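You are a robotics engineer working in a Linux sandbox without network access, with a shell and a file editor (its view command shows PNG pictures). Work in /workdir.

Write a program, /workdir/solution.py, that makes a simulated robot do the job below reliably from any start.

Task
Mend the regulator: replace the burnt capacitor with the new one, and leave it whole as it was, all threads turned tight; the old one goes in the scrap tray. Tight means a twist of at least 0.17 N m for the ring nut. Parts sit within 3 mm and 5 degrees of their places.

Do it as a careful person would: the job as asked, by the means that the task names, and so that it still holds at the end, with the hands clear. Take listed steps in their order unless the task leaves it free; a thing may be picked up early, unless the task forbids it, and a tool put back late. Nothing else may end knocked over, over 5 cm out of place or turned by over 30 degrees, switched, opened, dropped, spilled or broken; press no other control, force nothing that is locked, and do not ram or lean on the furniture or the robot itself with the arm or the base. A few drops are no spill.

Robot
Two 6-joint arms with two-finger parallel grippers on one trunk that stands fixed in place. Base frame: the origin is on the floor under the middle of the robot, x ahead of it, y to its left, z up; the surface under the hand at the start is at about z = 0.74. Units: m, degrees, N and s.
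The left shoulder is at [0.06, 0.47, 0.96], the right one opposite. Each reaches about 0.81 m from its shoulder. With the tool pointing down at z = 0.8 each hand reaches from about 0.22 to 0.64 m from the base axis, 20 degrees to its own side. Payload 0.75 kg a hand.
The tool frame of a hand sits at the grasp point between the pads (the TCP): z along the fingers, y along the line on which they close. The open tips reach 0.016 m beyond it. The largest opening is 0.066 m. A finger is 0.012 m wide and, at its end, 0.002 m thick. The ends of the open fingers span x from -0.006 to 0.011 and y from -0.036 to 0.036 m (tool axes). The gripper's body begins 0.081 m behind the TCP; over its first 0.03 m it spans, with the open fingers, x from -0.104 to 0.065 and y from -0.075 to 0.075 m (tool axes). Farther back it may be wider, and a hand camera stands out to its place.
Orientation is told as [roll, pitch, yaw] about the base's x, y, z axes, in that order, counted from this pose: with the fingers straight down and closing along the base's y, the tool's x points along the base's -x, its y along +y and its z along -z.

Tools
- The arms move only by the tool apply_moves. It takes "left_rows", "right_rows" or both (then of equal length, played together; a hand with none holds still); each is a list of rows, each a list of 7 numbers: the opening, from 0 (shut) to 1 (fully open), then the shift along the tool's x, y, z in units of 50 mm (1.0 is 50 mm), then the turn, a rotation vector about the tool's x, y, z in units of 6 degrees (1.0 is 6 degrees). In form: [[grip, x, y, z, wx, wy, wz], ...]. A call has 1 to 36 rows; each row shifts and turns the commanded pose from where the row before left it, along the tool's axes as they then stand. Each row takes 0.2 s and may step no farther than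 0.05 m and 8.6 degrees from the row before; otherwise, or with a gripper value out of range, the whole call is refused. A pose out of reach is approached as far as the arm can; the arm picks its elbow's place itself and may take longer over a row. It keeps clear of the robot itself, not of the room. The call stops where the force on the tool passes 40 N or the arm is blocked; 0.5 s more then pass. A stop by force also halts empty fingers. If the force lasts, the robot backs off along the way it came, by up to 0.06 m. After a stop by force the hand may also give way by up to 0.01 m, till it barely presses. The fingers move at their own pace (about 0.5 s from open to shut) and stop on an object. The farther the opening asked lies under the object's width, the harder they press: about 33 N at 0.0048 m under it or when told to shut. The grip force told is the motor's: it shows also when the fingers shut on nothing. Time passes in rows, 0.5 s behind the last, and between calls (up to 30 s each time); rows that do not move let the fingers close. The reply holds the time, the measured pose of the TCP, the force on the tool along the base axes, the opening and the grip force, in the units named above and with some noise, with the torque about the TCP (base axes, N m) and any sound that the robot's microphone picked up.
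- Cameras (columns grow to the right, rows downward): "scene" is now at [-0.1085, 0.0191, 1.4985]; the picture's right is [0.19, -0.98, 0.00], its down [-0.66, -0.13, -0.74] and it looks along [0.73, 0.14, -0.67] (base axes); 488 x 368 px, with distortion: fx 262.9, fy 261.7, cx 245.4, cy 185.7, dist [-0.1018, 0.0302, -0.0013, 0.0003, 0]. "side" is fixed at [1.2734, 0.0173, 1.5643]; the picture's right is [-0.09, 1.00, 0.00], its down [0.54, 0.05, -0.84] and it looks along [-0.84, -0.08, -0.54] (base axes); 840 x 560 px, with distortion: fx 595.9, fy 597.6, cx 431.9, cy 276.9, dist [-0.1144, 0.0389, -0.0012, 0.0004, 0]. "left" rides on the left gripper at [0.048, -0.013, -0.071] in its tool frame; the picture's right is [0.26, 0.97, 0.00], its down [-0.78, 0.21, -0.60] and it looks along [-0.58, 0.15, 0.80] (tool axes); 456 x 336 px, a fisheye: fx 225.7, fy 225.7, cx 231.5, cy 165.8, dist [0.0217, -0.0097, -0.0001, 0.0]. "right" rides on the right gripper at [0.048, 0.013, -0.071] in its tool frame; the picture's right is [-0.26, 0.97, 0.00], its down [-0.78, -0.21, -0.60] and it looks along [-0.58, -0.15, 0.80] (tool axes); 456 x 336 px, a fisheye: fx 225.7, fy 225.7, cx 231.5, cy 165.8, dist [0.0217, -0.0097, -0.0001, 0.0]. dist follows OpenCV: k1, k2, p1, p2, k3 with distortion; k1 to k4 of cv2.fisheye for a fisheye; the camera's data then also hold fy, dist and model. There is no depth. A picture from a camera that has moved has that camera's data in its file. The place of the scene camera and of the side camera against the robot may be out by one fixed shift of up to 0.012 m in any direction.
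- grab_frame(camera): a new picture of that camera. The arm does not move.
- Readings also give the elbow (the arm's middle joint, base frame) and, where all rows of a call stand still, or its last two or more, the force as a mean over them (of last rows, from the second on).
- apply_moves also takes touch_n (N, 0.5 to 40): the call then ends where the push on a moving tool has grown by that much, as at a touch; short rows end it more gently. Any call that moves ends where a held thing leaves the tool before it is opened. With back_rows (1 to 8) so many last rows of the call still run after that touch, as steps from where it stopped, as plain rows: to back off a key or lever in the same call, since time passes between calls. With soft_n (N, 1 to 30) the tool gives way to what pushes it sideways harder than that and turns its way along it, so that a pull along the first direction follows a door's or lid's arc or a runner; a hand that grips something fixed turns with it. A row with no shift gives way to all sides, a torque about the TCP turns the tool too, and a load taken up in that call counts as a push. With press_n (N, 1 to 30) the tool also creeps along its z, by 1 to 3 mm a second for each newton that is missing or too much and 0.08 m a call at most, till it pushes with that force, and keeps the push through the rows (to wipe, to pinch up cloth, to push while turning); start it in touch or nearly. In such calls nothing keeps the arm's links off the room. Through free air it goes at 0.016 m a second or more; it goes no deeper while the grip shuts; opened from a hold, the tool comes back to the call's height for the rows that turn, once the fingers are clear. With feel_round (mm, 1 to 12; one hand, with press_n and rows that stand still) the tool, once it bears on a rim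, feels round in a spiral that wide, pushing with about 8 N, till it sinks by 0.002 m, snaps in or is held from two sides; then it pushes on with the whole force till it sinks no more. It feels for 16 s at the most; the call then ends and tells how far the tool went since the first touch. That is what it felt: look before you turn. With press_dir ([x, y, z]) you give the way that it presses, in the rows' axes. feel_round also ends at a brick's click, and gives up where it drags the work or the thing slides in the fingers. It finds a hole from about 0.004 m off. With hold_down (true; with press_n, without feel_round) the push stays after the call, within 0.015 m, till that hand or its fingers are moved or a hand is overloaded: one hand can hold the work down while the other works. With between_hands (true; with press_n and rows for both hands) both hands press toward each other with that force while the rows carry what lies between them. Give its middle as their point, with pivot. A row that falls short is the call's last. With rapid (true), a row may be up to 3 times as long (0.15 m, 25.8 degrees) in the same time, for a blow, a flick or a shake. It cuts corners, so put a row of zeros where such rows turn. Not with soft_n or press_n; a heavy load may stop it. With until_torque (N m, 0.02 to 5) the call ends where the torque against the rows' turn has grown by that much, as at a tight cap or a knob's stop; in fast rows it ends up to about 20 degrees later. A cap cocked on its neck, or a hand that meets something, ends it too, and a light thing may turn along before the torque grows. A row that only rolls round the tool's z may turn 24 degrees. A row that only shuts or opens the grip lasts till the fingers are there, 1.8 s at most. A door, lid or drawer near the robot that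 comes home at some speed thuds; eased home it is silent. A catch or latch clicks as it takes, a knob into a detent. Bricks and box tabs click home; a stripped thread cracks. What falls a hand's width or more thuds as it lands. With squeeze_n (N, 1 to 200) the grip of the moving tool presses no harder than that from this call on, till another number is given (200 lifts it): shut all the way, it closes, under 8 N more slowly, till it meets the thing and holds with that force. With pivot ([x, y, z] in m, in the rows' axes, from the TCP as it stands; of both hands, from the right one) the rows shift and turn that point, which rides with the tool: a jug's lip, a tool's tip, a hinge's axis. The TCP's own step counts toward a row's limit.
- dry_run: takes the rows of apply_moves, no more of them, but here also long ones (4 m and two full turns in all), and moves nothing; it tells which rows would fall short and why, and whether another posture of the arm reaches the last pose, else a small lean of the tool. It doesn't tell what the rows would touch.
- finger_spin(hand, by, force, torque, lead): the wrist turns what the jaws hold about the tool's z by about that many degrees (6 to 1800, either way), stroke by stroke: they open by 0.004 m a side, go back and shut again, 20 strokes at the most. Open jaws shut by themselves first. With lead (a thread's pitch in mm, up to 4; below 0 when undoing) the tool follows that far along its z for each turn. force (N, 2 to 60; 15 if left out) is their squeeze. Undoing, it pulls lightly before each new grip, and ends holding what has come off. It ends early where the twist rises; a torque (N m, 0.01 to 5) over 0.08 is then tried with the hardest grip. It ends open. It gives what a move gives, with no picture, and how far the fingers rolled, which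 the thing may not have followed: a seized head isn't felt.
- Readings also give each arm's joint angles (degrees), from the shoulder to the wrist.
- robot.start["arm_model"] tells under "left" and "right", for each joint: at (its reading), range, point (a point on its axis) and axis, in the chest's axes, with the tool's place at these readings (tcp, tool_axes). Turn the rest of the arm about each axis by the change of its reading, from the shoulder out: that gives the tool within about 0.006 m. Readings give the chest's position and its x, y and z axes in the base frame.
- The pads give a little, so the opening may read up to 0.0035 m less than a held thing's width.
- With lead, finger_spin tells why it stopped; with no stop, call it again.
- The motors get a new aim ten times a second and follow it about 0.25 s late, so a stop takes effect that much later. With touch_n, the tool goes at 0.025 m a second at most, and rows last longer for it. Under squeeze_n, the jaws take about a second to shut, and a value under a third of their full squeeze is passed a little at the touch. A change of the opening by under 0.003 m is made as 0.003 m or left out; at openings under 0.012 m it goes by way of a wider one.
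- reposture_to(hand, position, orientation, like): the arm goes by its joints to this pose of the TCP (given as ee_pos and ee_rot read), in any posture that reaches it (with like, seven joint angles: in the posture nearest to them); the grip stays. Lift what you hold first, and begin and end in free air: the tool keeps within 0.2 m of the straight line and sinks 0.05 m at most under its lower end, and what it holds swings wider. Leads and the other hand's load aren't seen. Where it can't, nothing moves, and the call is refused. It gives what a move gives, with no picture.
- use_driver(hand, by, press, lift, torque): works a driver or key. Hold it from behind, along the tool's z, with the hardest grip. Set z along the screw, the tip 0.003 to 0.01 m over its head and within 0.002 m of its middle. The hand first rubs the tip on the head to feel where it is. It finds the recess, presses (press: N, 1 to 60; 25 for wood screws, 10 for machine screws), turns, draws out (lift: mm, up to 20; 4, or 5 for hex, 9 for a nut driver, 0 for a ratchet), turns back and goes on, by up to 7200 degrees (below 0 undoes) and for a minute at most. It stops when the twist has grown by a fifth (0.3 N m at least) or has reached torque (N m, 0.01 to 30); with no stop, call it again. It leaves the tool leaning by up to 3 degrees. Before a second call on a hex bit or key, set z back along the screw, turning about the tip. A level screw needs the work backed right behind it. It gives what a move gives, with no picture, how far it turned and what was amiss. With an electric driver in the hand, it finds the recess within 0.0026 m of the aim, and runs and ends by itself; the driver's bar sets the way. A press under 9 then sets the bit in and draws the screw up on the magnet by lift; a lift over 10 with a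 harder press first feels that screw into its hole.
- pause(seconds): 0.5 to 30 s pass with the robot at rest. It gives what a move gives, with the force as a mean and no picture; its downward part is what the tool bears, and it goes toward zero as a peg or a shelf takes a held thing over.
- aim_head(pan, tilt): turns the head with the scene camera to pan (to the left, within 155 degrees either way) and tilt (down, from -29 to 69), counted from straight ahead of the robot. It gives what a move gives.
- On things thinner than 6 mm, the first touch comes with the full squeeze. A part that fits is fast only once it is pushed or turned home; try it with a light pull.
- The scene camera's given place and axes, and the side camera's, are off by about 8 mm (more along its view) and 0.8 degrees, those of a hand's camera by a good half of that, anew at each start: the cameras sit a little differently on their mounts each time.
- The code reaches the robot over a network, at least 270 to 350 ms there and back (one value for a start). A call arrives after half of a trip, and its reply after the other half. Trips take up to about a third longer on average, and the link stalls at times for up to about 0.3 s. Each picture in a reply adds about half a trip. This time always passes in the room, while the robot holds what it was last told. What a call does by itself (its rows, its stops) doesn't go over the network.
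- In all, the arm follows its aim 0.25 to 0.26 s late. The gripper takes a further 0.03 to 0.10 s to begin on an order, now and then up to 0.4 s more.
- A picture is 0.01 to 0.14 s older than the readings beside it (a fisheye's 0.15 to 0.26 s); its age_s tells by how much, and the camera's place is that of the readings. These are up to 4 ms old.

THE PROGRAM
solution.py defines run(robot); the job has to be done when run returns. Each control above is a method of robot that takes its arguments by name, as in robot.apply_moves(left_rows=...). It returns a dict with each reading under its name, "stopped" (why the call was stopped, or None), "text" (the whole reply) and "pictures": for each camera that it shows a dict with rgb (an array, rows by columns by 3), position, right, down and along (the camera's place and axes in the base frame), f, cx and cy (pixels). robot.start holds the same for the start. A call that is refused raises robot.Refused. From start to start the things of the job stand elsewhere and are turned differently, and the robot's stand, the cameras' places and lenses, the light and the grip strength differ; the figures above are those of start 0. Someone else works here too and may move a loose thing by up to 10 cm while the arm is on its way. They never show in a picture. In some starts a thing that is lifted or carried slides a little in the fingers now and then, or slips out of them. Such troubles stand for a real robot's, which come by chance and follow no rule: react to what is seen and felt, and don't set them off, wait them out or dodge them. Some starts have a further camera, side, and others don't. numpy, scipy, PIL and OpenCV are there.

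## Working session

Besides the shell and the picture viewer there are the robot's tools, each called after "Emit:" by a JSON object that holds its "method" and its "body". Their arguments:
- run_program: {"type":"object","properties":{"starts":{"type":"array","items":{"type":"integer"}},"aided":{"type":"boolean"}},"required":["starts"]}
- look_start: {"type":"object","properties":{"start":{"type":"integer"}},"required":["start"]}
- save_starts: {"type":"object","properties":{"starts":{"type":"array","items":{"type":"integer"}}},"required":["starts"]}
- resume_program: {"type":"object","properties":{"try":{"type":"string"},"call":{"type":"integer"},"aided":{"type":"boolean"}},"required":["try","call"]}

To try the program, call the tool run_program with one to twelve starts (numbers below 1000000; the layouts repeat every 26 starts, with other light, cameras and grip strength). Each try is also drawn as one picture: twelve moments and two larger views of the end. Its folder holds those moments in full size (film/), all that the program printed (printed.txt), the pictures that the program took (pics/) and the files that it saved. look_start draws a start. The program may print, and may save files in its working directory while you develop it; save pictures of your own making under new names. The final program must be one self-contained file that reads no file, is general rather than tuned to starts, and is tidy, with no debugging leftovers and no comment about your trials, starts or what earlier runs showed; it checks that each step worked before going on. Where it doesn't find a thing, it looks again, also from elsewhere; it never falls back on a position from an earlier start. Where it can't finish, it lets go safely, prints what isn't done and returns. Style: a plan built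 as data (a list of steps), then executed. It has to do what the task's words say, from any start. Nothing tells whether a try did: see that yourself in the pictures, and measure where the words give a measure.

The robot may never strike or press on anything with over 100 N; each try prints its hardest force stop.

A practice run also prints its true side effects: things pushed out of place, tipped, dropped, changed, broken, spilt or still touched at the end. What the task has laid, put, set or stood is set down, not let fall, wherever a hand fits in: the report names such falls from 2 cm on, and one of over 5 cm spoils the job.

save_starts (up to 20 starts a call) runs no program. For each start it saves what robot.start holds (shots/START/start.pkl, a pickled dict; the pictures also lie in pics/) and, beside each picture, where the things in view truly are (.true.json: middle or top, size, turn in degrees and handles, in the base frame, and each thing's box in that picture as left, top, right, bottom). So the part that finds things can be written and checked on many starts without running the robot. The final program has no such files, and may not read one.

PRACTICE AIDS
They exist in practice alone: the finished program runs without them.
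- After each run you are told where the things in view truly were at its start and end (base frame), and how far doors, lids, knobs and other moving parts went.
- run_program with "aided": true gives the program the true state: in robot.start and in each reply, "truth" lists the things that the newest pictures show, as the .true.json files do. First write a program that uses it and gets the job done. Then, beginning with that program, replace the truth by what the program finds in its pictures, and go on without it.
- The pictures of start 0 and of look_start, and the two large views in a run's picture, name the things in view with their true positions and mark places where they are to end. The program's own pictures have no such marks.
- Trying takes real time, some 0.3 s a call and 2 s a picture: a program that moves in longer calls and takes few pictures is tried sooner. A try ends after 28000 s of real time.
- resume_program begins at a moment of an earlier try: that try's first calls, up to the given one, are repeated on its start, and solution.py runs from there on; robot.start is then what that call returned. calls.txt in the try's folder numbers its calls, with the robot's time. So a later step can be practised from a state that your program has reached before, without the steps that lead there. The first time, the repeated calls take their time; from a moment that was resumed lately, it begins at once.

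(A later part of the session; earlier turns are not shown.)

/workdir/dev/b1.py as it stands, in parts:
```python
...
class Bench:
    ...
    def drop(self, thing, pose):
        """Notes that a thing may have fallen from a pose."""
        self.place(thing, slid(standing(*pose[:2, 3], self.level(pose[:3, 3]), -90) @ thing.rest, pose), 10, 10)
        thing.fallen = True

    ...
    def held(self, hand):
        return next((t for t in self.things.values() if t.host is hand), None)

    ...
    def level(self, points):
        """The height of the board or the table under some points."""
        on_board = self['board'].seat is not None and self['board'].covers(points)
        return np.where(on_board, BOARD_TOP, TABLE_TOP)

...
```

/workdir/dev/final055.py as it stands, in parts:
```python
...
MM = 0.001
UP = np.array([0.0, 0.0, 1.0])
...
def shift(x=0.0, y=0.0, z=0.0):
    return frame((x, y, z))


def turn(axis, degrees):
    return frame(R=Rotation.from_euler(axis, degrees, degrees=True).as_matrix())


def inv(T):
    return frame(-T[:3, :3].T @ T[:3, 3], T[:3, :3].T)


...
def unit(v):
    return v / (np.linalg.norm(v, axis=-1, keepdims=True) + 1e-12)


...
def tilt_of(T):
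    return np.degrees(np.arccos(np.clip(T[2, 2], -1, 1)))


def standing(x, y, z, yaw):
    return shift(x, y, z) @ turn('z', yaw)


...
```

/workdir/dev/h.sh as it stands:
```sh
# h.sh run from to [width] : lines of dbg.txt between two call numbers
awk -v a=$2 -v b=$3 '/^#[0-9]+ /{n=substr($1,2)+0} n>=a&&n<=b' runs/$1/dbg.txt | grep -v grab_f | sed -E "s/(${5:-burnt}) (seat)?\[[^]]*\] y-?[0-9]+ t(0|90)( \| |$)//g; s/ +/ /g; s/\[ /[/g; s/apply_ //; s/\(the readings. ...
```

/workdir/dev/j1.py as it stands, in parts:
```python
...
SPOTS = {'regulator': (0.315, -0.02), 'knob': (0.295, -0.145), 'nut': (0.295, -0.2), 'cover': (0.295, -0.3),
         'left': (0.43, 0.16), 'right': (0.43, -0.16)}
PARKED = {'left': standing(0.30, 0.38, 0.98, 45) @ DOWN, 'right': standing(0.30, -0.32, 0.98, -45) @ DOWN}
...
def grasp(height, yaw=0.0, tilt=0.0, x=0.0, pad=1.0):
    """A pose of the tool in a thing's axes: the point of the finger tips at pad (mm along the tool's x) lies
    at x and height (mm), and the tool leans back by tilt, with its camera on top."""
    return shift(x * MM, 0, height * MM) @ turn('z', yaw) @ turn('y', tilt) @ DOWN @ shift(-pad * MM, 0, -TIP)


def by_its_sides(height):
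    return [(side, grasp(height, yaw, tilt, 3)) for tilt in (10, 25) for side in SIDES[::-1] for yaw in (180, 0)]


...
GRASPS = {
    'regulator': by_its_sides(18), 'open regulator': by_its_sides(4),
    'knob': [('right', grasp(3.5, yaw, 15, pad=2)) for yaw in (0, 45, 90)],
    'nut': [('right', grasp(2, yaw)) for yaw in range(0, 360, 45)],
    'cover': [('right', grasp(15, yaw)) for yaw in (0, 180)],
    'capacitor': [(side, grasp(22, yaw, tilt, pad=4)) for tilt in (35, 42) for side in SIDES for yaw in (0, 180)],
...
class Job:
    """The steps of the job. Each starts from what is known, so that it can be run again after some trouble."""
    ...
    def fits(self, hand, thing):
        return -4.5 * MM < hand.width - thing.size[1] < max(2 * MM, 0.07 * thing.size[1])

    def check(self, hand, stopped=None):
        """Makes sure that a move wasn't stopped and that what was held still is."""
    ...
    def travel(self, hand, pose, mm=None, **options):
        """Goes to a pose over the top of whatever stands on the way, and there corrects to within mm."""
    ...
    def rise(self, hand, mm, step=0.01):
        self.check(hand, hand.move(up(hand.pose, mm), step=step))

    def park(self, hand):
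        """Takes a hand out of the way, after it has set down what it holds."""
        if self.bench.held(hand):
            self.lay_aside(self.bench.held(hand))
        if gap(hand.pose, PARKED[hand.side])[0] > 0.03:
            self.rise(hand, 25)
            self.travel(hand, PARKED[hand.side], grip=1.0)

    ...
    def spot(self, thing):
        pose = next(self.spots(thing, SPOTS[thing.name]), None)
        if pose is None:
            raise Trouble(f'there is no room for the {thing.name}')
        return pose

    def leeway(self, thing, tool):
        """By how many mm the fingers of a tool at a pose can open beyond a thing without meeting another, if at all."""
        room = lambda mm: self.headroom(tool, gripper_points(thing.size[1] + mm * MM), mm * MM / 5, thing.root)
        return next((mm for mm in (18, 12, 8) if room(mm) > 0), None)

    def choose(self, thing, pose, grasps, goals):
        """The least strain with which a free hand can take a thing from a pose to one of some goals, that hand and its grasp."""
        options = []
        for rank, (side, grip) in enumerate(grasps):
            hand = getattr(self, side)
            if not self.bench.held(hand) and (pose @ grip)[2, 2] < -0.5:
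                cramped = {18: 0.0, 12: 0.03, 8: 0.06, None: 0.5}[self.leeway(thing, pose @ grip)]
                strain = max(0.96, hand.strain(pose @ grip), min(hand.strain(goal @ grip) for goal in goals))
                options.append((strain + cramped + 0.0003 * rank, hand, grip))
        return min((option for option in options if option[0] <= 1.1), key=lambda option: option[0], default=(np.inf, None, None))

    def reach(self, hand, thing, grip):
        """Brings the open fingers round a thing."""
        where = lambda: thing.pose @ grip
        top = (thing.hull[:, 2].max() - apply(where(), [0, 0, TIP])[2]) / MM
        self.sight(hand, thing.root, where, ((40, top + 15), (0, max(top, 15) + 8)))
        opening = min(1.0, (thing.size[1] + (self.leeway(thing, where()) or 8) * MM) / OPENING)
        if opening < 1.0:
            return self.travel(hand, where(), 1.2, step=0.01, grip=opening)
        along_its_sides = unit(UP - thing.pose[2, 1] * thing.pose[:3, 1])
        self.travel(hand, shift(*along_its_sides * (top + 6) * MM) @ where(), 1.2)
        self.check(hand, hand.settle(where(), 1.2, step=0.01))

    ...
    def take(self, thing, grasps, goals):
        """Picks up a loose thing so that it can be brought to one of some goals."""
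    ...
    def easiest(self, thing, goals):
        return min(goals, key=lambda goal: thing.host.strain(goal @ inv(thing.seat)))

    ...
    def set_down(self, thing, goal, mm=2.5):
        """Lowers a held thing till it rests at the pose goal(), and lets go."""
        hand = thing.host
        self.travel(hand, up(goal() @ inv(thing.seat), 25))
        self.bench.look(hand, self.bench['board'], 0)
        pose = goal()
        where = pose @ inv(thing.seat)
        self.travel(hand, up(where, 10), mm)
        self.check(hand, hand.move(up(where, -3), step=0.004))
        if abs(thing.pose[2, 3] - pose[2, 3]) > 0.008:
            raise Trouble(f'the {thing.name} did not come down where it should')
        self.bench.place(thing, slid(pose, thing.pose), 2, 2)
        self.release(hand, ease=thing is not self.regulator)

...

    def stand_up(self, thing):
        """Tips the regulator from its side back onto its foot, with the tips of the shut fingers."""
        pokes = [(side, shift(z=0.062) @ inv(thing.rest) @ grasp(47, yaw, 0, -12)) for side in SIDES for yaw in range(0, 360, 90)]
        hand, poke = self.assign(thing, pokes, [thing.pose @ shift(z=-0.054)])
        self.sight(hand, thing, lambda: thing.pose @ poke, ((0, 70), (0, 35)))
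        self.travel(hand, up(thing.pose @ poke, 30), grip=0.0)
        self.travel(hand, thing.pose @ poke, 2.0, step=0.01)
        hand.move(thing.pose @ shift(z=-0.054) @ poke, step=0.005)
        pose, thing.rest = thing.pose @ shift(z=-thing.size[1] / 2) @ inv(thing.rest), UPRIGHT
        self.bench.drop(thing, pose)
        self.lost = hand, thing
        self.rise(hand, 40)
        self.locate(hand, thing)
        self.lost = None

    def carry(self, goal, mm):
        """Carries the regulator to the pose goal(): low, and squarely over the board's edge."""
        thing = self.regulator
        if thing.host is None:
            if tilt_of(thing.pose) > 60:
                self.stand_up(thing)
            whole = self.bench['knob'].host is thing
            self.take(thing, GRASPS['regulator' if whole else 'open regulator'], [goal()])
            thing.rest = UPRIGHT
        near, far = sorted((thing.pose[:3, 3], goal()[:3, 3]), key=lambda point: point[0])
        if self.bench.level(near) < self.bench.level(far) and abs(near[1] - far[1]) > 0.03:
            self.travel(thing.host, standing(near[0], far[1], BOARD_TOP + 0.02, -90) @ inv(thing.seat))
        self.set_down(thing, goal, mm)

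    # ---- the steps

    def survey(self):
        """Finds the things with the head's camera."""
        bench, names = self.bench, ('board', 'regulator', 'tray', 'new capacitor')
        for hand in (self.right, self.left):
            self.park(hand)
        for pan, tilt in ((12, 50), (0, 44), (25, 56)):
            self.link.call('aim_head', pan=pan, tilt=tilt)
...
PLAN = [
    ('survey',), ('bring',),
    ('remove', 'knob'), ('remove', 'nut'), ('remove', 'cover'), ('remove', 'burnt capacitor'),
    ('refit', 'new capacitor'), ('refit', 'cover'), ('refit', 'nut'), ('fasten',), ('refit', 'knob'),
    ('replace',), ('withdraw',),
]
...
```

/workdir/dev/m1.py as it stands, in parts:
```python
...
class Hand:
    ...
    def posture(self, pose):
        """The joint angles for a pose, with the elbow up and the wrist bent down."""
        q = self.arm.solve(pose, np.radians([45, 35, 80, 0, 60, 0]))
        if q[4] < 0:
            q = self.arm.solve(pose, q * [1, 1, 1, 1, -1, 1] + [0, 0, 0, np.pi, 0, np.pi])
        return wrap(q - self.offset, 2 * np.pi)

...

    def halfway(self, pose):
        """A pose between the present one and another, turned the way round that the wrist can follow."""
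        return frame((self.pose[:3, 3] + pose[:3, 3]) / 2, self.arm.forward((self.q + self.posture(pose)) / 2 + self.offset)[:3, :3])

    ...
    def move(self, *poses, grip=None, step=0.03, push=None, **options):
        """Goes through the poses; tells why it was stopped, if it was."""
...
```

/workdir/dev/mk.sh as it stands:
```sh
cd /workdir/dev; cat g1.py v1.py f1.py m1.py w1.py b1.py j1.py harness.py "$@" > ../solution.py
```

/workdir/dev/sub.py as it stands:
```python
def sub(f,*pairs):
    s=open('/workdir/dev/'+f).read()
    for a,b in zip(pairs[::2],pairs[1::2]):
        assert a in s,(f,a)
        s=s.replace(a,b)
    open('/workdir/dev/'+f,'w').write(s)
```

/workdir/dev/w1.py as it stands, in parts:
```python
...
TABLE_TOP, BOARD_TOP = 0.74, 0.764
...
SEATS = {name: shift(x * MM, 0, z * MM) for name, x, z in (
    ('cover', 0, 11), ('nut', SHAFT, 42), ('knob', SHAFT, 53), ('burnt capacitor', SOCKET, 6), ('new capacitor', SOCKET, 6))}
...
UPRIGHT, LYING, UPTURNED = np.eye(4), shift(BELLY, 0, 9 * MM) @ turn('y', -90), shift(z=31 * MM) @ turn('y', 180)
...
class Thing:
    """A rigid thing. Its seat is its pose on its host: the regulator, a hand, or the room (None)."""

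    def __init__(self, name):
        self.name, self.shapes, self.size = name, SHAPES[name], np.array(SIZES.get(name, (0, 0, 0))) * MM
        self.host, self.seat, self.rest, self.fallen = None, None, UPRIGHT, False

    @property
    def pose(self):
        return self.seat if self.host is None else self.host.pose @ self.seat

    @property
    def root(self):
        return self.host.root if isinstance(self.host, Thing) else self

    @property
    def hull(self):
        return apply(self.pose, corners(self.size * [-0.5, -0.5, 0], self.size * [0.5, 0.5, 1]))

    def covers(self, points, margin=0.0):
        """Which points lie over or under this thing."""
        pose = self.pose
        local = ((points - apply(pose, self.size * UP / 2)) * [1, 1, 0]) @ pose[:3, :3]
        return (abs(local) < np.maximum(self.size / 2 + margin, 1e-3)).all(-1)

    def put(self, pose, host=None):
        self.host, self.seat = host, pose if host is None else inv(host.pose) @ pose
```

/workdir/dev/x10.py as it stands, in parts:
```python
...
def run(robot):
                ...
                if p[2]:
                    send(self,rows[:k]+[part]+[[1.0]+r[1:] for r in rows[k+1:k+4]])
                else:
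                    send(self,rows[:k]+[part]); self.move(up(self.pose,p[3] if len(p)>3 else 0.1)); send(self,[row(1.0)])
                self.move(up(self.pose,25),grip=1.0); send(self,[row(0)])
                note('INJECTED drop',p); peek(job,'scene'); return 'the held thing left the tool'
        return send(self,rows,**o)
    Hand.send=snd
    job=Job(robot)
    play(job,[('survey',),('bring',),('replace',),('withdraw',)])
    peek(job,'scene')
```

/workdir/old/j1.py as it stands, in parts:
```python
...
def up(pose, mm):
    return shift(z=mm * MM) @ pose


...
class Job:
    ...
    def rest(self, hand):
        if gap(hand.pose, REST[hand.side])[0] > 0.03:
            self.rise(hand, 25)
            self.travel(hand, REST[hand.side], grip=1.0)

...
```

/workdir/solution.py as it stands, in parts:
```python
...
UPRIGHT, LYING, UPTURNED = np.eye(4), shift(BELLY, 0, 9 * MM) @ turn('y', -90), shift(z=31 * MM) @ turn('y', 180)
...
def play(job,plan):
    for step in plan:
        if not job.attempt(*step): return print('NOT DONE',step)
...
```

```bash
cd /workdir/dev; grep -n "size\[1\]" j1.py b1.py w1.py; cat > /tmp/ed2.py <<'EOF'
from sub import sub
s=open('j1.py').read()
a=s.index('    def stand_up(self'); b=s.index('    # ---- the steps')
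s=s[:a]+'''    def stand_up(self, thing):
        """Gets the regulator back onto its foot. If it lies on its side, it is leant over till it sinks there by itself."""
        if tilt_of(thing.rest) < 60:
            self.take(thing, GRASPS['regulator'], [self.spot(thing)])
            thing.rest = UPRIGHT
            return self.set_down(thing, lambda: self.spot(thing))
        lean = lambda degrees: turn('x', -degrees * thing.rest[2, 1]) @ thing.rest
        goals = [standing(*SPOTS['lying regulator'], TABLE_TOP, yaw) @ lean(52) for yaw in (-20, 0, 20, 160, 180, 200)]
        if thing.host is None:
            self.take(thing, GRASPS['lying regulator'], goals)
        self.set_down(thing, lambda: self.easiest(thing, goals))
        pose, thing.rest = thing.pose @ inv(lean(52)) @ lean(90), UPRIGHT
        self.bench.drop(thing, pose)

    def carry(self, goal, mm):
        """Carries the regulator to the pose goal(): low, and squarely over the board's edge."""
        thing = self.regulator
        if tilt_of(thing.rest) > 0:
            self.stand_up(thing)
        if thing.host is None:
            whole = self.bench['knob'].host is thing
            self.take(thing, GRASPS['regulator' if whole else 'open regulator'], [goal()])
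        near, far = sorted((thing.pose[:3, 3], goal()[:3, 3]), key=lambda point: point[0])
        if self.bench.level(near) < self.bench.level(far) and abs(near[1] - far[1]) > 0.03:
            self.travel(thing.host, standing(near[0], far[1], BOARD_TOP + 0.02, -90) @ inv(thing.seat))
        self.set_down(thing, goal, mm)

'''+s[b:]
open('j1.py','w').write(s)
sub('j1.py',
'''        along_its_sides = unit(UP - thing.pose[2, 1] * thing.pose[:3, 1])
        self.travel(hand, shift(*along_its_sides * (top + 6) * MM) @ where(), 1.2)
''','''        self.travel(hand, drawn_off(where(), top + 6), 1.2)
''',
'''        self.check(hand, hand.move(up(hand.pose, mm), step=step))''',
'''        self.check(hand, hand.move(drawn_off(hand.pose, mm), step=step))''',
'''def by_its_sides(height):''',
'''def drawn_off(tool, mm):
    """The pose of a tool that has gone up by mm along the faces of its pads."""
    return shift(*unit(UP - tool[2, 1] * tool[:3, 1]) * mm * MM) @ tool


def by_its_sides(height):''',
'''    'knob': [('right', grasp(3.5, yaw, 15, pad=2)) for yaw in (0, 45, 90)],
''','''    'lying regulator': [(side, shift(z=21 * MM) @ turn('x', roll) @ grasp(9, yaw, 0, -4))
                        for side in SIDES for roll in (90, -90) for yaw in (0, 180)],
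    'knob': [('right', grasp(3.5, yaw, 15, pad=2)) for yaw in (0, 45, 90)],
''',
"""         'left': (0.43, 0.16), 'right': (0.43, -0.16)}""",
"""         'lying regulator': (0.28, 0.04), 'left': (0.43, 0.16), 'right': (0.43, -0.16)}""",
'thing.size[1]','thing.width',
'''            hand = getattr(self, side)
            if not self.bench.held(hand) and (pose @ grip)[2, 2] < -0.5:
                cramped = {18: 0.0, 12: 0.03, 8: 0.06, None: 0.5}[self.leeway(thing, pose @ grip)]
                strain = max(0.96, hand.strain(pose @ grip), min(hand.strain(goal @ grip) for goal in goals))
''','''            hand, tool = getattr(self, side), pose @ grip
            if not self.bench.held(hand) and tool[2, 2] < -0.5 and hand.joins(up(tool @ shift(z=-0.04), 90), tool):
                cramped = {18: 0.0, 12: 0.03, 8: 0.06, None: 0.5}[self.leeway(thing, tool)]
                strain = max(0.96, hand.strain(tool), min(hand.strain(goal @ grip) for goal in goals))
''')
sub('m1.py','''    def halfway(self, pose):''','''    def joins(self, A, B):
        """Whether the arm gets from one pose to another close by without a joint having to swing round."""
        return abs(self.posture(A) - self.posture(B)).max() < np.pi / 2

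    def halfway(self, pose):''')
sub('w1.py','''    @property
    def hull(self):''','''    @property
    def width(self):
        """Its width between the pads. The regulator is taken by its foot and its top if it lies on its side."""
        return SEATS['nut'][2, 3] if self.name == 'regulator' and tilt_of(self.rest) > 60 else self.size[1]

    @property
    def hull(self):''')
EOF
PYTHONPATH=. python3 /tmp/ed2.py; grep -n "thing.width" j1.py; cat f1.py | head -40; sed -n 225,319p v1.py
```

```text
j1.py:74:        return -4.5 * MM < hand.width - thing.size[1] < max(2 * MM, 0.07 * thing.size[1])
j1.py:175:        room = lambda mm: self.headroom(tool, gripper_points(thing.size[1] + mm * MM), mm * MM / 5, thing.root)
j1.py:194:        opening = min(1.0, (thing.size[1] + (self.leeway(thing, where()) or 8) * MM) / OPENING)
j1.py:415:        pose, thing.rest = thing.pose @ shift(z=-thing.size[1] / 2) @ inv(thing.rest), UPRIGHT
81:        return -4.5 * MM < hand.width - thing.width < max(2 * MM, 0.07 * thing.width)
182:        room = lambda mm: self.headroom(tool, gripper_points(thing.width + mm * MM), mm * MM / 5, thing.root)
201:        opening = min(1.0, (thing.width + (self.leeway(thing, where()) or 8) * MM) / OPENING)


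# ---------------------------------------------------------------- the fingers in a hand's own camera

# Corners of a finger in the tool's axes (mm), y counted from its pad: far edge, tip, near edge.
FINGER_LINES = [((-21.1, 5.6, -40.0), (-0.9, 0.0, 16.0), 24), ((-0.9, 0.0, 16.0), (8.7, 0.1, 16.1), 5),
                ((8.7, 2.1, 16.3), (15.1, 15.3, -15.0), 14)]
FINGER_HULLS = [
    [(-0.9, 0, 16), (8.7, 0, 16.2), (8.7, 2.1, 16.3), (-29, 7, -60), (-29, 22, -60), (15.5, 3.2, -17), (15.5, 16, -17),
     (15.5, 7, -54), (15.5, 20, -54)],
    [(16 + 9 * np.cos(a), y, -39 + 9 * np.sin(a)) for a in np.arange(12) * np.pi / 6 for y in (4, 23.5)]
    + [(x, y, -66) for x in (-20, 22) for y in (7, 25)],
]


def finger_edges(width):
    P, D = [], []
    for side in (-1, 1):
        for a, b, n in FINGER_LINES:
            a, b = np.array(a) * MM, np.array(b) * MM
            margin = min(0.25, 2 * MM / np.linalg.norm(b - a))
            P.append((a + np.linspace(margin, 1 - margin, n)[:, None] * (b - a) + [0, width / 2, 0]) * [1, side, 1])
            D.append(np.tile(unit(b - a) * [1, side, 1] * side, (n, 1)))
    return np.vstack(P), np.vstack(D)


def finger_hulls(width):
    return [(np.array(hull) * MM + [0, width / 2, 0]) * [1, side, 1] for side in (-1, 1) for hull in FINGER_HULLS]


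def without_fingers(pic, mount, width):
    return pic.hiding(apply(inv(mount), hull) for hull in finger_hulls(width))


def fit_mount(pic, nominal, width):
    """Where the camera sits on the tool, from the outlines of the dark fingers. Also gives the share that matched."""
    P, D = finger_edges(width)
    value = cv2.GaussianBlur(pic.rgb.max(2).astype(np.float32), (0, 0), 0.7)
    weight, mount, rows = spread(4.5, 0.4) ** -2.0, nominal, np.arange(len(P))
    for reach in (36, 20, 10, 5, 3):
    a, b, c = (strength[rows, i + k] for k in range(3))
    offset = s[i] + 0.5 * np.clip(0.5 * (a - c) / np.minimum(a - 2 * b + c, -1e-9), -1, 1)
    return uv + offset[:, None] * normal, like[rows, i]


def agreement(pic, camera, shapes, pose, scene):
    """How well the picture bears out some shapes at a pose (0 to 1).
    Edges of every direction have to agree, so that a thing that has slid along its length scores low."""
    P, D, change = outline(pic, camera, shapes, pose, scene)
    if len(P) < 12:
        return 0.0
    uv, tangent, normal = image_edges(pic, inv(camera) @ pose, P, D)
    target, like = match_edges(pic, uv, tangent, normal, change, 2)
    hit = like * np.exp(-0.5 * ((target - uv) ** 2).sum(1) / 1.2 ** 2)
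    glare = (pic.sample(uv[:, None] + [[-2], [2]] * normal[:, None])[..., 1] > 232).all(1)
    best = np.maximum(hit, np.where(glare, 0.25, np.where(change[:, 0].any(1), 1.0, 0.5)))
    angles = np.arange(12) * np.pi / 12
    share = (normal @ [np.cos(angles), np.sin(angles)]) ** 4 + 0.02
    return float((hit.sum() / best.sum() + (hit @ share / (best @ share)).min()) / 2)


class Fit:
    """One rigid thing in a fit: its shapes, its pose, and where it was believed to be."""

    def __init__(self, shapes, pose):
        self.shapes, self.pose, self.prior = shapes, pose, pose


def refine(pic, tool, mount, things, cov, backdrop, reaches):
    """Moves the tool (a Fit that carries the camera at mount) and the things till their edges lie on the picture's.
    Takes the covariance of their poses, and gives what is left of it."""
    fits, weight = [tool] + things, np.linalg.inv(cov)
    for reach in reaches:
        scene = [(t.shapes, t.pose) for t in things] + backdrop
        found = []
        for t in things:
            P, D, change = outline(pic, tool.pose @ mount, t.shapes, t.pose, scene)
            if len(P):
                uv, tangent, normal = image_edges(pic, inv(tool.pose @ mount) @ t.pose, P, D)
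                found.append((t, P, normal, *match_edges(pic, uv, tangent, normal, change, reach)))
        for _ in range(3):
            A, b = weight.copy(), weight @ np.concatenate([between(f.pose, f.prior) for f in fits])
            view = inv(tool.pose @ mount)
            for t, P, normal, target, like in found:
                W = apply(t.pose, P)
                uv = pic.project(apply(view, W))
                miss = ((target - uv) * normal).sum(1)
                g = np.stack([((pic.project(apply(view, W + 1e-5 * e)) - uv) * normal).sum(1) / 1e-5 for e in np.eye(3)], 1)
                J, k = np.zeros((len(P), len(b))), 6 * fits.index(t)
                J[:, :6] = -np.c_[g, np.cross(W - tool.pose[:3, 3], g)]
                J[:, k:k + 6] = np.c_[g, np.cross(W - t.pose[:3, 3], g)]
                w = like ** 2 / (1 + (miss / (0.3 * reach)) ** 2) / (0.75 * reach) ** 2
                A += J.T @ (J * w[:, None])
                b += J.T @ (w * miss)
            cov = np.linalg.inv(A)
            for f, d in zip(fits, (cov @ b).reshape(-1, 6)):
                f.pose = nudged(f.pose, d)
    return cov


def scan(pic, camera, shapes, around, radius, swing, backdrop, allowed, count=4):
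    """Scores and likeliest poses of a thing at allowed places within a radius and a swing of yaw (degrees) of a pose."""
    eye, view = camera[:3, 3], inv(camera)
    far = np.linalg.norm(around[:3, 3] - eye)
    size = max(np.linalg.norm(s.edges(eye)[0][:, :2], axis=1).max(initial=0) for s in shapes)
    pixels = np.clip(0.3 * size * pic.data['f'] / far, 1.5, 3.5)
    fine, shade = pixels * far / pic.data['f'], features(cv2.GaussianBlur(pic.smooth, (0, 0), 0.3 * pixels))
    n = int(np.ceil(min(radius, 0.15 * far) / fine))
    square = lambda k: np.mgrid[-k:k + 1, -k:k + 1].reshape(2, -1).T
    offsets, tile = fine * square(n), fine * (2 * n + 1)
    turns = int(np.radians(swing) * size / fine)
    found = []
    for centre in tile * square(int(round(radius / tile))):
        moves = centre + offsets
        moves = moves[(np.linalg.norm(moves, axis=1) <= radius) & allowed(around[:3, 3] + moves @ np.eye(2, 3))]
        outlined = None
        for yaw in np.linspace(-swing, swing, 2 * turns + 3)[1:-1] if len(moves) else []:
            pose = nudged(around, np.r_[centre, 0, 0, 0, np.radians(yaw)])
            if outlined is None or yaw > outlined + 25:
                edges = outline(pic, camera, shapes, pose, [(shapes, pose)] + backdrop, clip=False)
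                known = np.flatnonzero(edges[2][:, 0].any(1))
                P, D, change = (e[known[::len(known) // 70 + 1]] for e in edges)
                outlined = yaw
            if len(P) < 12:
                continue
            normal = 0.7 * pixels * image_edges(pic, view @ pose, P, D)[2]
            uv = pic.project((apply(view @ pose, P) + ((moves - centre) @ view[:3, :2].T)[:, None]).astype(np.float32))
            sides = [cv2.remap(shade, (uv + k * normal).astype(np.float32), None, cv2.INTER_NEAREST) for k in (1, -1)]
            score = np.where(pic.open_at(uv), likeness(sides[0] - sides[1], change), 0.2).mean(1)
            found += [(score[i], nudged(pose, np.r_[moves[i] - centre, 0, 0, 0, 0])) for i in np.argsort(score)[-2:]]
    best = []
    for score, pose in sorted(found, key=lambda f: -f[0])[:200]:
        if len(best) < count and all(gap(pose, b)[0] > 2.5 * fine for _, b in best):
            best.append((score, pose))
    return best
```

```bash
cd /workdir/dev; cat > /tmp/ed3.py <<'EOF'
from sub import sub
sub('j1.py',
'''        self.set_down(thing, lambda: self.easiest(thing, goals))
        pose, thing.rest = thing.pose @ inv(lean(52)) @ lean(90), UPRIGHT
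        self.bench.drop(thing, pose)
''','''        hand = thing.host
        self.set_down(thing, lambda: self.easiest(thing, goals))
        pose, thing.rest = thing.pose @ inv(lean(52)) @ lean(90), UPRIGHT
        self.bench.drop(thing, pose)
        self.rise(hand, 25)
''',
'''            return self.set_down(thing, lambda: self.spot(thing))
        if (LYING''','''            return self.set_down(thing, lambda: self.spot(thing) @ thing.rest)
        if (LYING''')
EOF
PYTHONPATH=. python3 /tmp/ed3.py; rm -rf lock/*; sh mk.sh x10.py; cd ..; python3 -c "import ast;ast.parse(open('solution.py').read())"
```

```text
(no output)
```

Emit:
{"method": "run_program", "body": {"starts": [89,47,5,2,3,4], "aided": true}}

```text
start 89: the program ran to its end; ended at 320 s after 104 calls; force stops 0; side effects: none; picture: runs/059_start89/film.png
truly, at the start (base frame, m): regulator cover middle [0.442, 0.115, 0.79], turned -90.0 degrees; new capacitor middle [0.427, -0.025, 0.781], turned -90.0 degrees; ring nut middle [0.442, 0.085, 0.81], turned -90.0 degrees; speed knob middle [0.442, 0.085, 0.825], turned -90.0 degrees; scrap tray top [0.442, -0.12, 0.768], turned -90.0 degrees; regulator base middle [0.442, 0.115, 0.795], turned -90.0 degrees; scrap tray middle [0.442, -0.12, 0.776], turned -90.0 degrees; brown job board middle [0.527, 0.115, 0.755], turned -90.0 degrees
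truly, at the end (base frame, m): regulator cover middle [0.444, 0.115, 0.79], turned -91.0 degrees; new capacitor middle [0.427, -0.025, 0.781], turned -90.0 degrees; speed knob middle [0.443, 0.085, 0.825], turned -91.0 degrees; scrap tray top [0.442, -0.12, 0.768], turned -90.0 degrees; scrap tray middle [0.442, -0.12, 0.776], turned -90.0 degrees; regulator base middle [0.444, 0.115, 0.795], turned -91.0 degrees; brown job board middle [0.527, 0.115, 0.755], turned -90.0 degrees
INJECT [('bring', -15, False, 20), ('replace', -40, True)]
#23 bring: the regulator slipped out of the fingers
#79 replace: the regulator slipped out of the fingers

start 47: the program ran to its end; ended at 269 s after 99 calls; force stops 0; side effects: regulator base was pushed out of place; picture: runs/059_start47/film.png
truly, at the start (base frame, m): regulator cover middle [0.442, 0.065, 0.79], turned -90.0 degrees; new capacitor middle [0.427, -0.075, 0.781], turned -90.0 degrees; speed knob middle [0.442, 0.035, 0.825], turned -90.0 degrees; scrap tray top [0.442, -0.17, 0.768], turned -90.0 degrees; scrap tray middle [0.442, -0.17, 0.776], turned -90.0 degrees; regulator base middle [0.442, 0.065, 0.795], turned -90.0 degrees; brown job board middle [0.527, 0.065, 0.755], turned -90.0 degrees
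truly, at the end (base frame, m): regulator cover middle [0.337, 0.07, 0.766], turned -89.0 degrees; new capacitor middle [0.427, -0.075, 0.781], turned -90.0 degrees; ring nut middle [0.338, 0.04, 0.786], turned -89.0 degrees; speed knob middle [0.338, 0.04, 0.801], turned -89.0 degrees; scrap tray top [0.442, -0.17, 0.768], turned -90.0 degrees; regulator base middle [0.337, 0.07, 0.771], turned -89.0 degrees; brown job board middle [0.527, 0.065, 0.755], turned -90.0 degrees; scrap tray middle [0.442, -0.17, 0.776], turned -90.0 degrees
INJECT [('bring', -10, False), ('replace', -25, False, 25)]
#23 bring: the regulator slipped out of the fingers
#80 replace: the regulator slipped out of the fingers
#82 replace: no hand can take the regulator where it lies
#84 replace: no hand can take the regulator where it lies
#86 replace: no hand can take the regulator where it lies
#88 replace: no hand can take the regulator where it lies
#90 replace: no hand can take the regulator where it lies
#92 replace: no hand can take the regulator where it lies
#94 replace: no hand can take the regulator where it lies
#96 replace: no hand can take the regulator where it lies
#98 replace: no hand can take the regulator where it lies
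#98 NOT DONE ('replace',)

start 5: the program ran to its end; ended at 351 s after 115 calls; force stops 0; side effects: none; picture: runs/059_start5/film.png
truly, at the start (base frame, m): regulator cover middle [0.492, 0.165, 0.79], turned -90.0 degrees; new capacitor middle [0.477, 0.025, 0.781], turned -90.0 degrees; speed knob middle [0.492, 0.135, 0.825], turned -90.0 degrees; scrap tray top [0.492, -0.07, 0.768], turned -90.0 degrees; scrap tray middle [0.492, -0.07, 0.776], turned -90.0 degrees; regulator base middle [0.492, 0.165, 0.795], turned -90.0 degrees; brown job board middle [0.577, 0.165, 0.755], turned -90.0 degrees
truly, at the end (base frame, m): regulator cover middle [0.492, 0.164, 0.79], turned -90.0 degrees; new capacitor middle [0.477, 0.025, 0.781], turned -90.0 degrees; ring nut middle [0.492, 0.134, 0.81], turned -90.0 degrees; speed knob middle [0.492, 0.134, 0.825], turned -90.0 degrees; scrap tray top [0.492, -0.07, 0.768], turned -90.0 degrees; regulator base middle [0.492, 0.164, 0.795], turned -90.0 degrees; scrap tray middle [0.492, -0.07, 0.776], turned -90.0 degrees; brown job board middle [0.577, 0.165, 0.755], turned -90.0 degrees
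INJECT [('bring', 30, True), ('replace', -2, False)]
#19 bring: the regulator slipped out of the fingers
#74 replace: the regulator slipped out of the fingers

start 2: the program ran to its end; ended at 356 s after 118 calls; force stops 0; side effects: none; picture: runs/059_start2/film.png
truly, at the start (base frame, m): regulator cover middle [0.492, 0.165, 0.79], turned -90.0 degrees; new capacitor middle [0.477, 0.025, 0.781], turned -90.0 degrees; ring nut middle [0.492, 0.135, 0.81], turned -90.0 degrees; speed knob middle [0.492, 0.135, 0.825], turned -90.0 degrees; scrap tray top [0.492, -0.07, 0.768], turned -90.0 degrees; scrap tray middle [0.492, -0.07, 0.776], turned -90.0 degrees; regulator base middle [0.492, 0.165, 0.795], turned -90.0 degrees; brown job board middle [0.577, 0.165, 0.755], turned -90.0 degrees
truly, at the end (base frame, m): regulator cover middle [0.492, 0.165, 0.79], turned -90.0 degrees; new capacitor middle [0.477, 0.025, 0.781], turned -90.0 degrees; ring nut middle [0.492, 0.134, 0.81], turned -90.0 degrees; speed knob middle [0.492, 0.134, 0.825], turned -90.0 degrees; scrap tray top [0.492, -0.07, 0.768], turned -90.0 degrees; regulator base middle [0.492, 0.164, 0.795], turned -90.0 degrees; scrap tray middle [0.492, -0.07, 0.776], turned -90.0 degrees; brown job board middle [0.577, 0.165, 0.755], turned -90.0 degrees
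INJECT [('bring', -5, False), ('replace', -15, False)]
#21 bring: the regulator slipped out of the fingers
#77 replace: the regulator slipped out of the fingers

start 3: the program ran to its end; ended at 380 s after 129 calls; force stops 0; side effects: none; picture: runs/059_start3/film.png
truly, at the start (base frame, m): regulator cover middle [0.492, 0.115, 0.79], turned -90.0 degrees; new capacitor middle [0.477, -0.025, 0.781], turned -90.0 degrees; speed knob middle [0.492, 0.085, 0.825], turned -90.0 degrees; scrap tray top [0.492, -0.12, 0.768], turned -90.0 degrees; scrap tray middle [0.492, -0.12, 0.776], turned -90.0 degrees; regulator base middle [0.492, 0.115, 0.795], turned -90.0 degrees; brown job board middle [0.577, 0.115, 0.755], turned -90.0 degrees
truly, at the end (base frame, m): regulator cover middle [0.49, 0.114, 0.79], turned -90.0 degrees; new capacitor middle [0.477, -0.025, 0.781], turned -90.0 degrees; ring nut middle [0.49, 0.084, 0.81], turned -90.0 degrees; speed knob middle [0.49, 0.084, 0.825], turned -90.0 degrees; scrap tray top [0.492, -0.12, 0.768], turned -90.0 degrees; scrap tray middle [0.492, -0.12, 0.776], turned -90.0 degrees; regulator base middle [0.49, 0.114, 0.795], turned -90.0 degrees; brown job board middle [0.577, 0.115, 0.755], turned -90.0 degrees
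INJECT [('bring', -22, False), ('replace', -8, False, 20)]
#25 bring: the regulator slipped out of the fingers
#81 replace: the regulator slipped out of the fingers

start 4: the program ran to its end; ended at 221 s after 77 calls; force stops 0; side effects: regulator base was pushed out of place; picture: runs/059_start4/film.png
truly, at the start (base frame, m): regulator cover middle [0.442, 0.115, 0.79], turned -90.0 degrees; new capacitor middle [0.427, -0.025, 0.781], turned -90.0 degrees; speed knob middle [0.442, 0.085, 0.825], turned -90.0 degrees; scrap tray top [0.442, -0.12, 0.768], turned -90.0 degrees; scrap tray middle [0.442, -0.12, 0.776], turned -90.0 degrees; regulator base middle [0.442, 0.115, 0.795], turned -90.0 degrees; brown job board middle [0.527, 0.115, 0.755], turned -90.0 degrees
truly, at the end (base frame, m): regulator cover middle [0.334, 0.117, 0.766], turned -91.0 degrees; new capacitor middle [0.427, -0.025, 0.781], turned -90.0 degrees; ring nut middle [0.334, 0.087, 0.786], turned -91.0 degrees; speed knob middle [0.334, 0.087, 0.801], turned -91.0 degrees; scrap tray top [0.442, -0.12, 0.768], turned -90.0 degrees; regulator base middle [0.334, 0.117, 0.771], turned -91.0 degrees; brown job board middle [0.527, 0.115, 0.755], turned -90.0 degrees; scrap tray middle [0.442, -0.12, 0.776], turned -90.0 degrees
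INJECT [('bring', 10, True), ('replace', -25, True)]
#23 bring: the regulator slipped out of the fingers
#57 replace: the regulator slipped out of the fingers
#60 replace: no hand can take the regulator where it lies
#62 replace: no hand can take the regulator where it lies
#64 replace: no hand can take the regulator where it lies
#66 replace: no hand can take the regulator where it lies
#68 replace: no hand can take the regulator where it lies
#70 replace: no hand can take the regulator where it lies
#72 replace: no hand can take the regulator where it lies
#74 replace: no hand can take the regulator where it lies
#76 replace: no hand can take the regulator where it lies
#76 NOT DONE ('replace',)
```

```bash
cd /workdir/dev; cat > /tmp/ed4.py <<'EOF'
from sub import sub
sub('j1.py',"'regulator': by_its_sides(18), ","'regulator': by_its_sides(18) + by_its_sides(29), ")
EOF
PYTHONPATH=. python3 /tmp/ed4.py; cd ..; sh dev/h.sh 059_start5 18 56 200 'new c' | cut -c1-190 | head -90
```

```text
 T: cover seat[1 4 -11] y0 t90 | knob seat[0 -30 -39] y0 t90 | regul [336 165 740] y-82 t90
#19 pause t=49.0 seconds=0.5 
!!!! bring: the regulator slipped out of the fingers
== checkpoint 19 trouble
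#20 t=56.6 L31 [345. 185. 873.2][0.2 -0.1 -44.7] F[8.8 -8.1 -4.2] T[-28 -17 7] w66.0 g0 
 T: cover seat[1 4 -11] y0 t90 | nut seat[0 -16 -26] y0 t90 | knob seat[0 -30 -39] y0 t90 | regul [336 165 740] y-82 t90
 search regulator [361. 168.9 740. ][0. 0. -81.3] 0.73 lying 92.3s
 look left regulator True {'board': 0.57, 'tray': 0.59, 'regul': 0.73, 'new c': 0.74} eps [-0. 0.1 0.4 -0.2 0. -0.1] rel [3.1 124.2 -118.9 -89.9 -7.2 -6.6] err [25.1 3.8 0.6]
#22 t=90.6 L13 [338.6 170.1 866.8][-0.2 0.2 -81.2] F[-8. 9.2 -0.3] T[-31 -18 10] w66.0 g0 
 T: cover seat[1 4 -11] y0 t90 | nut seat[0 -16 -26] y0 t90 | knob seat[0 -30 -39] y0 t90 | regul [336 165 740] y-82 t90
 look left regulator True {'board': 0.61, 'tray': 0.61, 'regul': 0.75, 'new c': 0.73} eps [-0.2 -0.4 0.4 -0.2 -0. -0.1] rel [0.8 0.1 0.2 0.1 0.1 0.1] err [25.1 3.6 0.5]
#24 t=93.5 L5 [338.9 169.1 820.4][-0.3 0.5 -81.4] F[2.2 -1. 4.5] T[28 24 2] w66.0 g0 
 T: cover seat[1 4 -11] y0 t90 | nut seat[0 -16 -26] y0 t90 | knob seat[0 -30 -39] y0 t90 | regul [336 165 740] y-82 t90
 look left regulator True {'board': 0.68, 'tray': 0.7, 'regul': 0.73, 'new c': 0.69} eps [-0.2 -0.3 0.1 -0. 0.1 -0.1] rel [0.4 -0.3 0.1 -0.1 -0.1 -0.2] err [25. 4. 0.5]
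#26 t=96.5 L6 [339.8 169.2 793.2][0.2 0. -81.6] F[2. -1.5 4.8] T[32 18 -6] w60.1 g0 
#27 t=102.4 L1 [339.5 169.3 793. ][0.1 -0.1 -81.6] F[1.4 -1.1 5.6] T[33 -1 -5] w41.1 g33 
#28 t=104.7 L7 [340.7 168.1 812.4][0.3 -0.2 -81.7] F[-0.7 0.5 -11.8] T[-26 -24 -4] w41.1 g33 
#29 t=109.9 L21 [286.4 69.4 810.2][-51.5 -0. -20. ] F[-1.2 1.4 2.6] T[-4 11 -18] w41.1 g33 
 T: cover seat[0 2 -3] y0 t38 | nut seat[1 -10 1] y0 t38 | knob seat[0 -19 -3] y0 t38 | regul [285 44 762] y-21 t38
 grip regulator 0.77 moved [0.4 -0.1 0.1 0. -0. -0. ] seat [-3. 21. 24.2]
 look left board True {'board': 0.5, 'tray': 0.85, 'new c': 0.68} eps [-0.4 -0.6 0.8 -0.2 -0.1 -0.2] rel [2.9 0.1 1.3 0.3 -0.6 -0.2] err [-2.9 -1.7 0.7]
#31 t=113.3 L4 [285.6 68.7 798.1][-51.8 0.2 -20.2] F[2.5 -2.4 2.6] T[-3 13 -26] w41.1 g33 
#32 t=115.4 L6 [287.9 66.9 789.5][-52.1 -0.3 -19.9] F[-6.4 7.6 7.4] T[-7 16 -24] w41.1 g33 
#33 t=116.7 L1 [288.8 66.8 788. ][-52. -0.6 -19.9] F[-4.3 5.8 5.5] T[-17 20 -27] w55.3 g0 
#34 t=118.8 L6 [300.6 88.5 811.2][-52.5 -1.2 -19.8] F[7.3 -6.7 -10. ] T[12 -18 25] w55.1 g0 
#35 t=120.9 L6 [305.7 106.5 826.5][-52.4 -1.4 -19.9] F[6.1 -6.3 -9.6] T[14 -17 26] w55.1 g0 
#36 t=123.0 L6 [312.5 124.1 842.8][-52.4 -1.6 -19.9] F[8.9 -6.4 -8.6] T[11 -20 28] w55.1 g0 
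#37 t=128.6 L22 [299.1 380. 981.8][-0.6 0.2 45.1] F[2.3 -0.8 -3.8] T[-8 3 6] w66.0 g0 
#38 t=133.3 R19 [306.4 60.2 864.5][-0.7 9.7 -19.9] F[-12.7 -23.5 -1.8] T[26 -24 -3] w66.0 g0 
 T: cover seat[0 0 0] y0 t0 | nut seat[0 1 0] y0 t0 | knob seat[0 1 0] y0 t0 | regul [296 65 740] y-19 t0
 search regulator [293.3 68.5 740. ][0. 0. -20.7] 0.85 17.5s
 look right regulator True {'board': 0.71, 'tray': 0.71, 'regul': 0.85, 'new c': 0.73} eps [-0.2 0. -0.1 -0. -0.1 0. ] rel [-3.8 -1.9 -1.9 -0.7 -1.3 0.8] err [-2.1 -1.8 0.6]
#40 t=154.4 R5 [300.7 60.6 823.6][-0.4 9.8 -18.7] F[15.9 28.9 -3. ] T[-30 7 1] w66.0 g0 
 T: cover seat[0 0 0] y0 t0 | nut seat[0 1 0] y0 t0 | knob seat[0 1 0] y0 t0 | regul [296 65 740] y-19 t0
 look right regulator True {'board': 0.73, 'tray': 0.7, 'regul': 0.83, 'new c': 0.73} eps [-0.2 -0.1 -0.2 0. -0. -0. ] rel [-0. -0.4 -0.4 0.1 0. -0. ] err [-1.9 -1.3 0.6]
#42 t=157.1 R4 [300.2 62.8 827.9][0.3 10. -18.2] F[-3.8 -7. -4.9] T[21 -22 -5] w66.0 g0 
#43 t=158.8 R4 [299. 61.1 821. ][-0.2 10.2 -18.3] F[-6.1 -10.3 0.8] T[19 -24 -5] w66.0 g0 
#44 t=160.4 R4 [300.4 62.8 826.6][0.2 10. -18.3] F[5.8 8.1 1.7] T[-23 26 6] w66.0 g0 
#45 t=162.2 R4 [301.1 61.1 822. ][-0.1 10.1 -18.6] F[1.2 2.2 1.8] T[-11 12 3] w66.0 g0 
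#46 t=164.7 R8 [301.1 61.4 774.7][-0.1 9.9 -18.5] F[3.7 6.2 4.1] T[-27 19 2] w66.0 g0 
#47 t=166.5 R1 [301.1 61.3 774.1][-0.3 10. -18.6] F[-12.5 -22.9 4.9] T[35 -18 -8] w56.8 g33 
#48 t=168.8 R7 [300.5 59.5 788.9][-0.5 10.1 -18.3] F[2.1 4.6 -10.4] T[29 -11 -5] w56.8 g33 
#49 t=173.6 R19 [312.9 -28.9 795.6][-0.4 9.6 -90.1] F[8.4 14.3 -8.1] T[-24 23 1] w56.8 g33 
 T: cover seat[0 0 0] y0 t1 | nut seat[-1 1 1] y0 t1 | knob seat[-1 1 1] y0 t1 | regul [316 -19 761] y-91 t1
 grip regulator 0.71 moved [0.9 0. -0.5 0.1 -0.2 -0. ] seat [2.3 0.1 34.5]
 look right board True {'board': 0.93} eps [0.5 0. 0.5 0. -0.1 -0.1] rel [-1.2 2.1 1. 0. 0.1 -0.1] err [-2.7 -1.4 0.6]
#51 t=177.1 R4 [313.2 -28.6 782.9][-0.4 10.2 -90.2] F[1. 2.1 3.3] T[-31 12 5] w56.8 g33 
#52 t=179.3 R7 [315.3 -28.4 774.7][0.1 10.3 -90.4] F[-7.7 -10.7 9.2] T[-55 -3 -3] w56.8 g32 
#53 t=180.6 R1 [316.8 -28.7 772.1][0.4 10.1 -90.1] F[-3.5 -5.1 4.5] T[-24 24 -4] w66.0 g0 
#54 t=182.7 R6 [316.6 -26.6 804.6][0.2 10.6 -90.1] F[0.5 1. -7.5] T[23 -19 -2] w66.0 g0 
== checkpoint 54 bring
===== replace ()
#55 t=184.8 R6 [316.1 -27.2 829.8][0.2 10.6 -90.2] F[-0.7 0.1 -7.8] T[30 -13 -8] w66.0 g0 
#56 t=189.0 R17 [297.9 -319.7 983.4][1.3 0.3 -45. ] F[8.9 7.4 0.6] T[26 -23 -5] w66.0 g0 
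```

View /workdir/runs/059_start5/film.png

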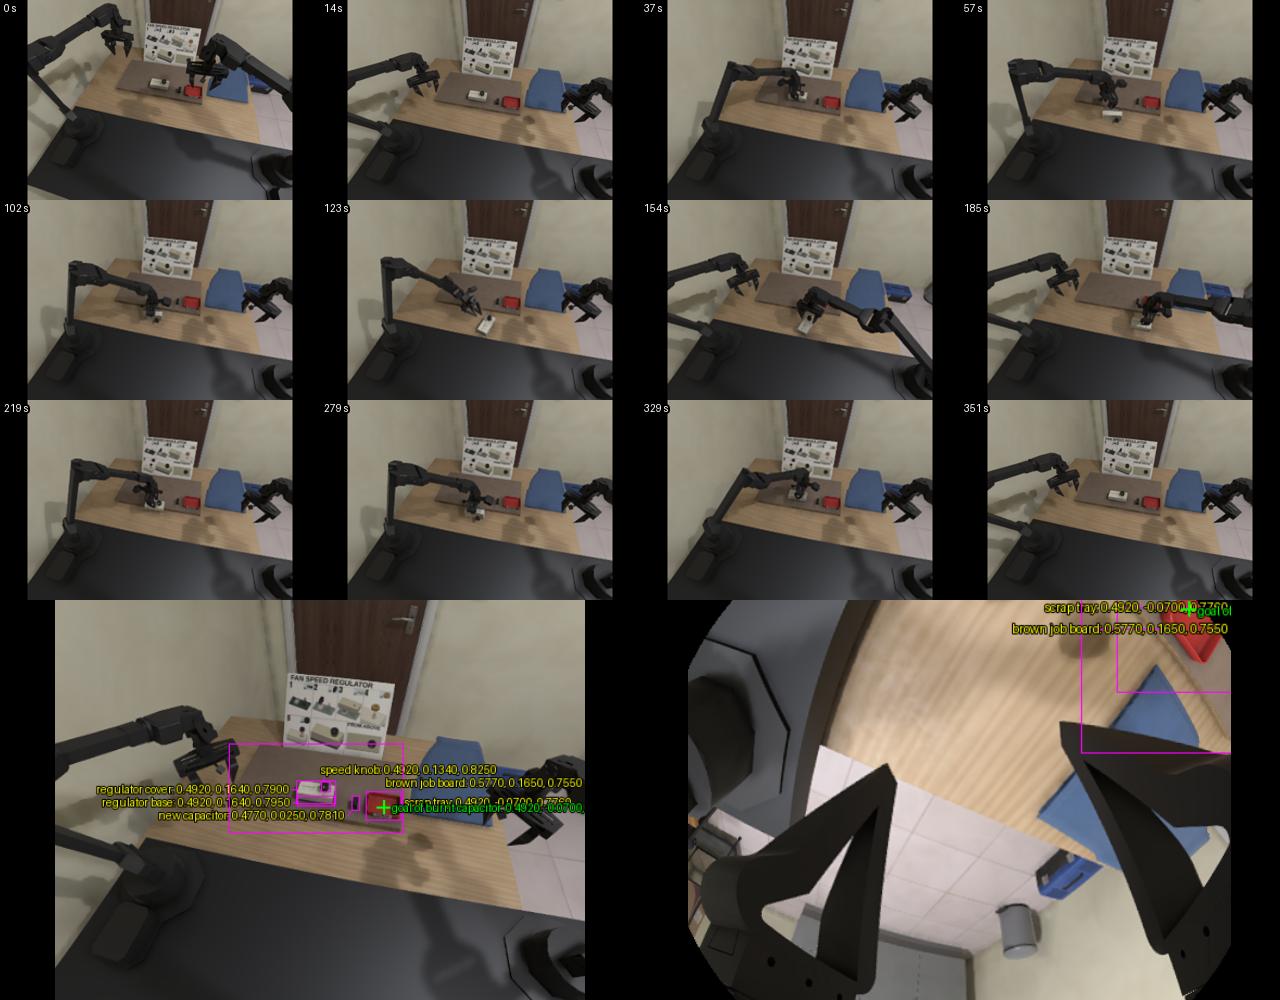

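```bash
cd /workdir/dev; cat > /tmp/ed5.py <<'EOF'
from sub import sub
sub('j1.py','''        near, far = sorted((thing.pose[:3, 3], goal()[:3, 3]), key=lambda point: point[0])
        if self.bench.level(near) < self.bench.level(far) and abs(near[1] - far[1]) > 0.03:
            self.travel(thing.host, standing(near[0], far[1], BOARD_TOP + 0.02, -90) @ inv(thing.seat))
        self.set_down(thing, goal, mm)
''','''        hand, (near, far) = thing.host, sorted((thing.pose[:3, 3], goal()[:3, 3]), key=lambda point: point[0])
        if self.bench.level(near) < self.bench.level(far) and abs(near[1] - far[1]) > 0.03:
            self.travel(hand, standing(near[0], far[1], BOARD_TOP + 0.02, -90) @ inv(thing.seat))
        self.set_down(thing, goal, mm)
        if hand is self.right:
            self.park(hand)
''')
sub('x10.py',"""    job=Job(robot)
    play(job,[('survey',),('bring',),('replace',),('withdraw',)])
""","""    job=Job(robot)
    play(job,PLAN if i<2 else [('survey',),('bring',),('replace',),('withdraw',)])
""")
EOF
PYTHONPATH=. python3 /tmp/ed5.py; cat > inject10.txt <<'EOF'
[[('bring',25,True),('replace',-28,True)],
 [('bring',-30,False),('replace',-12,True)],
 [('bring',-27,False,10),('replace',-33,True)],
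 [('bring',0,True),('replace',-20,True)],
 [('bring',18,True),('replace',-18,False,5)],
 [('bring',-8,True),('replace',-48,True)],
]
EOF
rm -rf lock/*; sh mk.sh x10.py; cd ..; python3 -c "import ast;ast.parse(open('solution.py').read())"; grep -h -o "regulator base middle \[[^]]*\]" -r runs/05[57]*/printed.txt | head; for s in 73 74 75 76 77 78 79 80 81 82 83 84 85 86 87 88 89 90 91 92 93 94 95 96; do f=runs/057_start$s/dbg.txt; [ -f $f ] && echo $s $(grep -m1 -o "regul \[[^]]*\]" $f); done
```

```text
85 regul [442 165 764]
86 regul [542 165 764]
87 regul [492 115 764]
88 regul [442 65 764]
89 regul [442 115 764]
90 regul [542 215 764]
91 regul [442 165 764]
92 regul [542 165 764]
93 regul [492 115 764]
94 regul [442 65 764]
95 regul [442 115 764]
96 regul [492 115 764]
```

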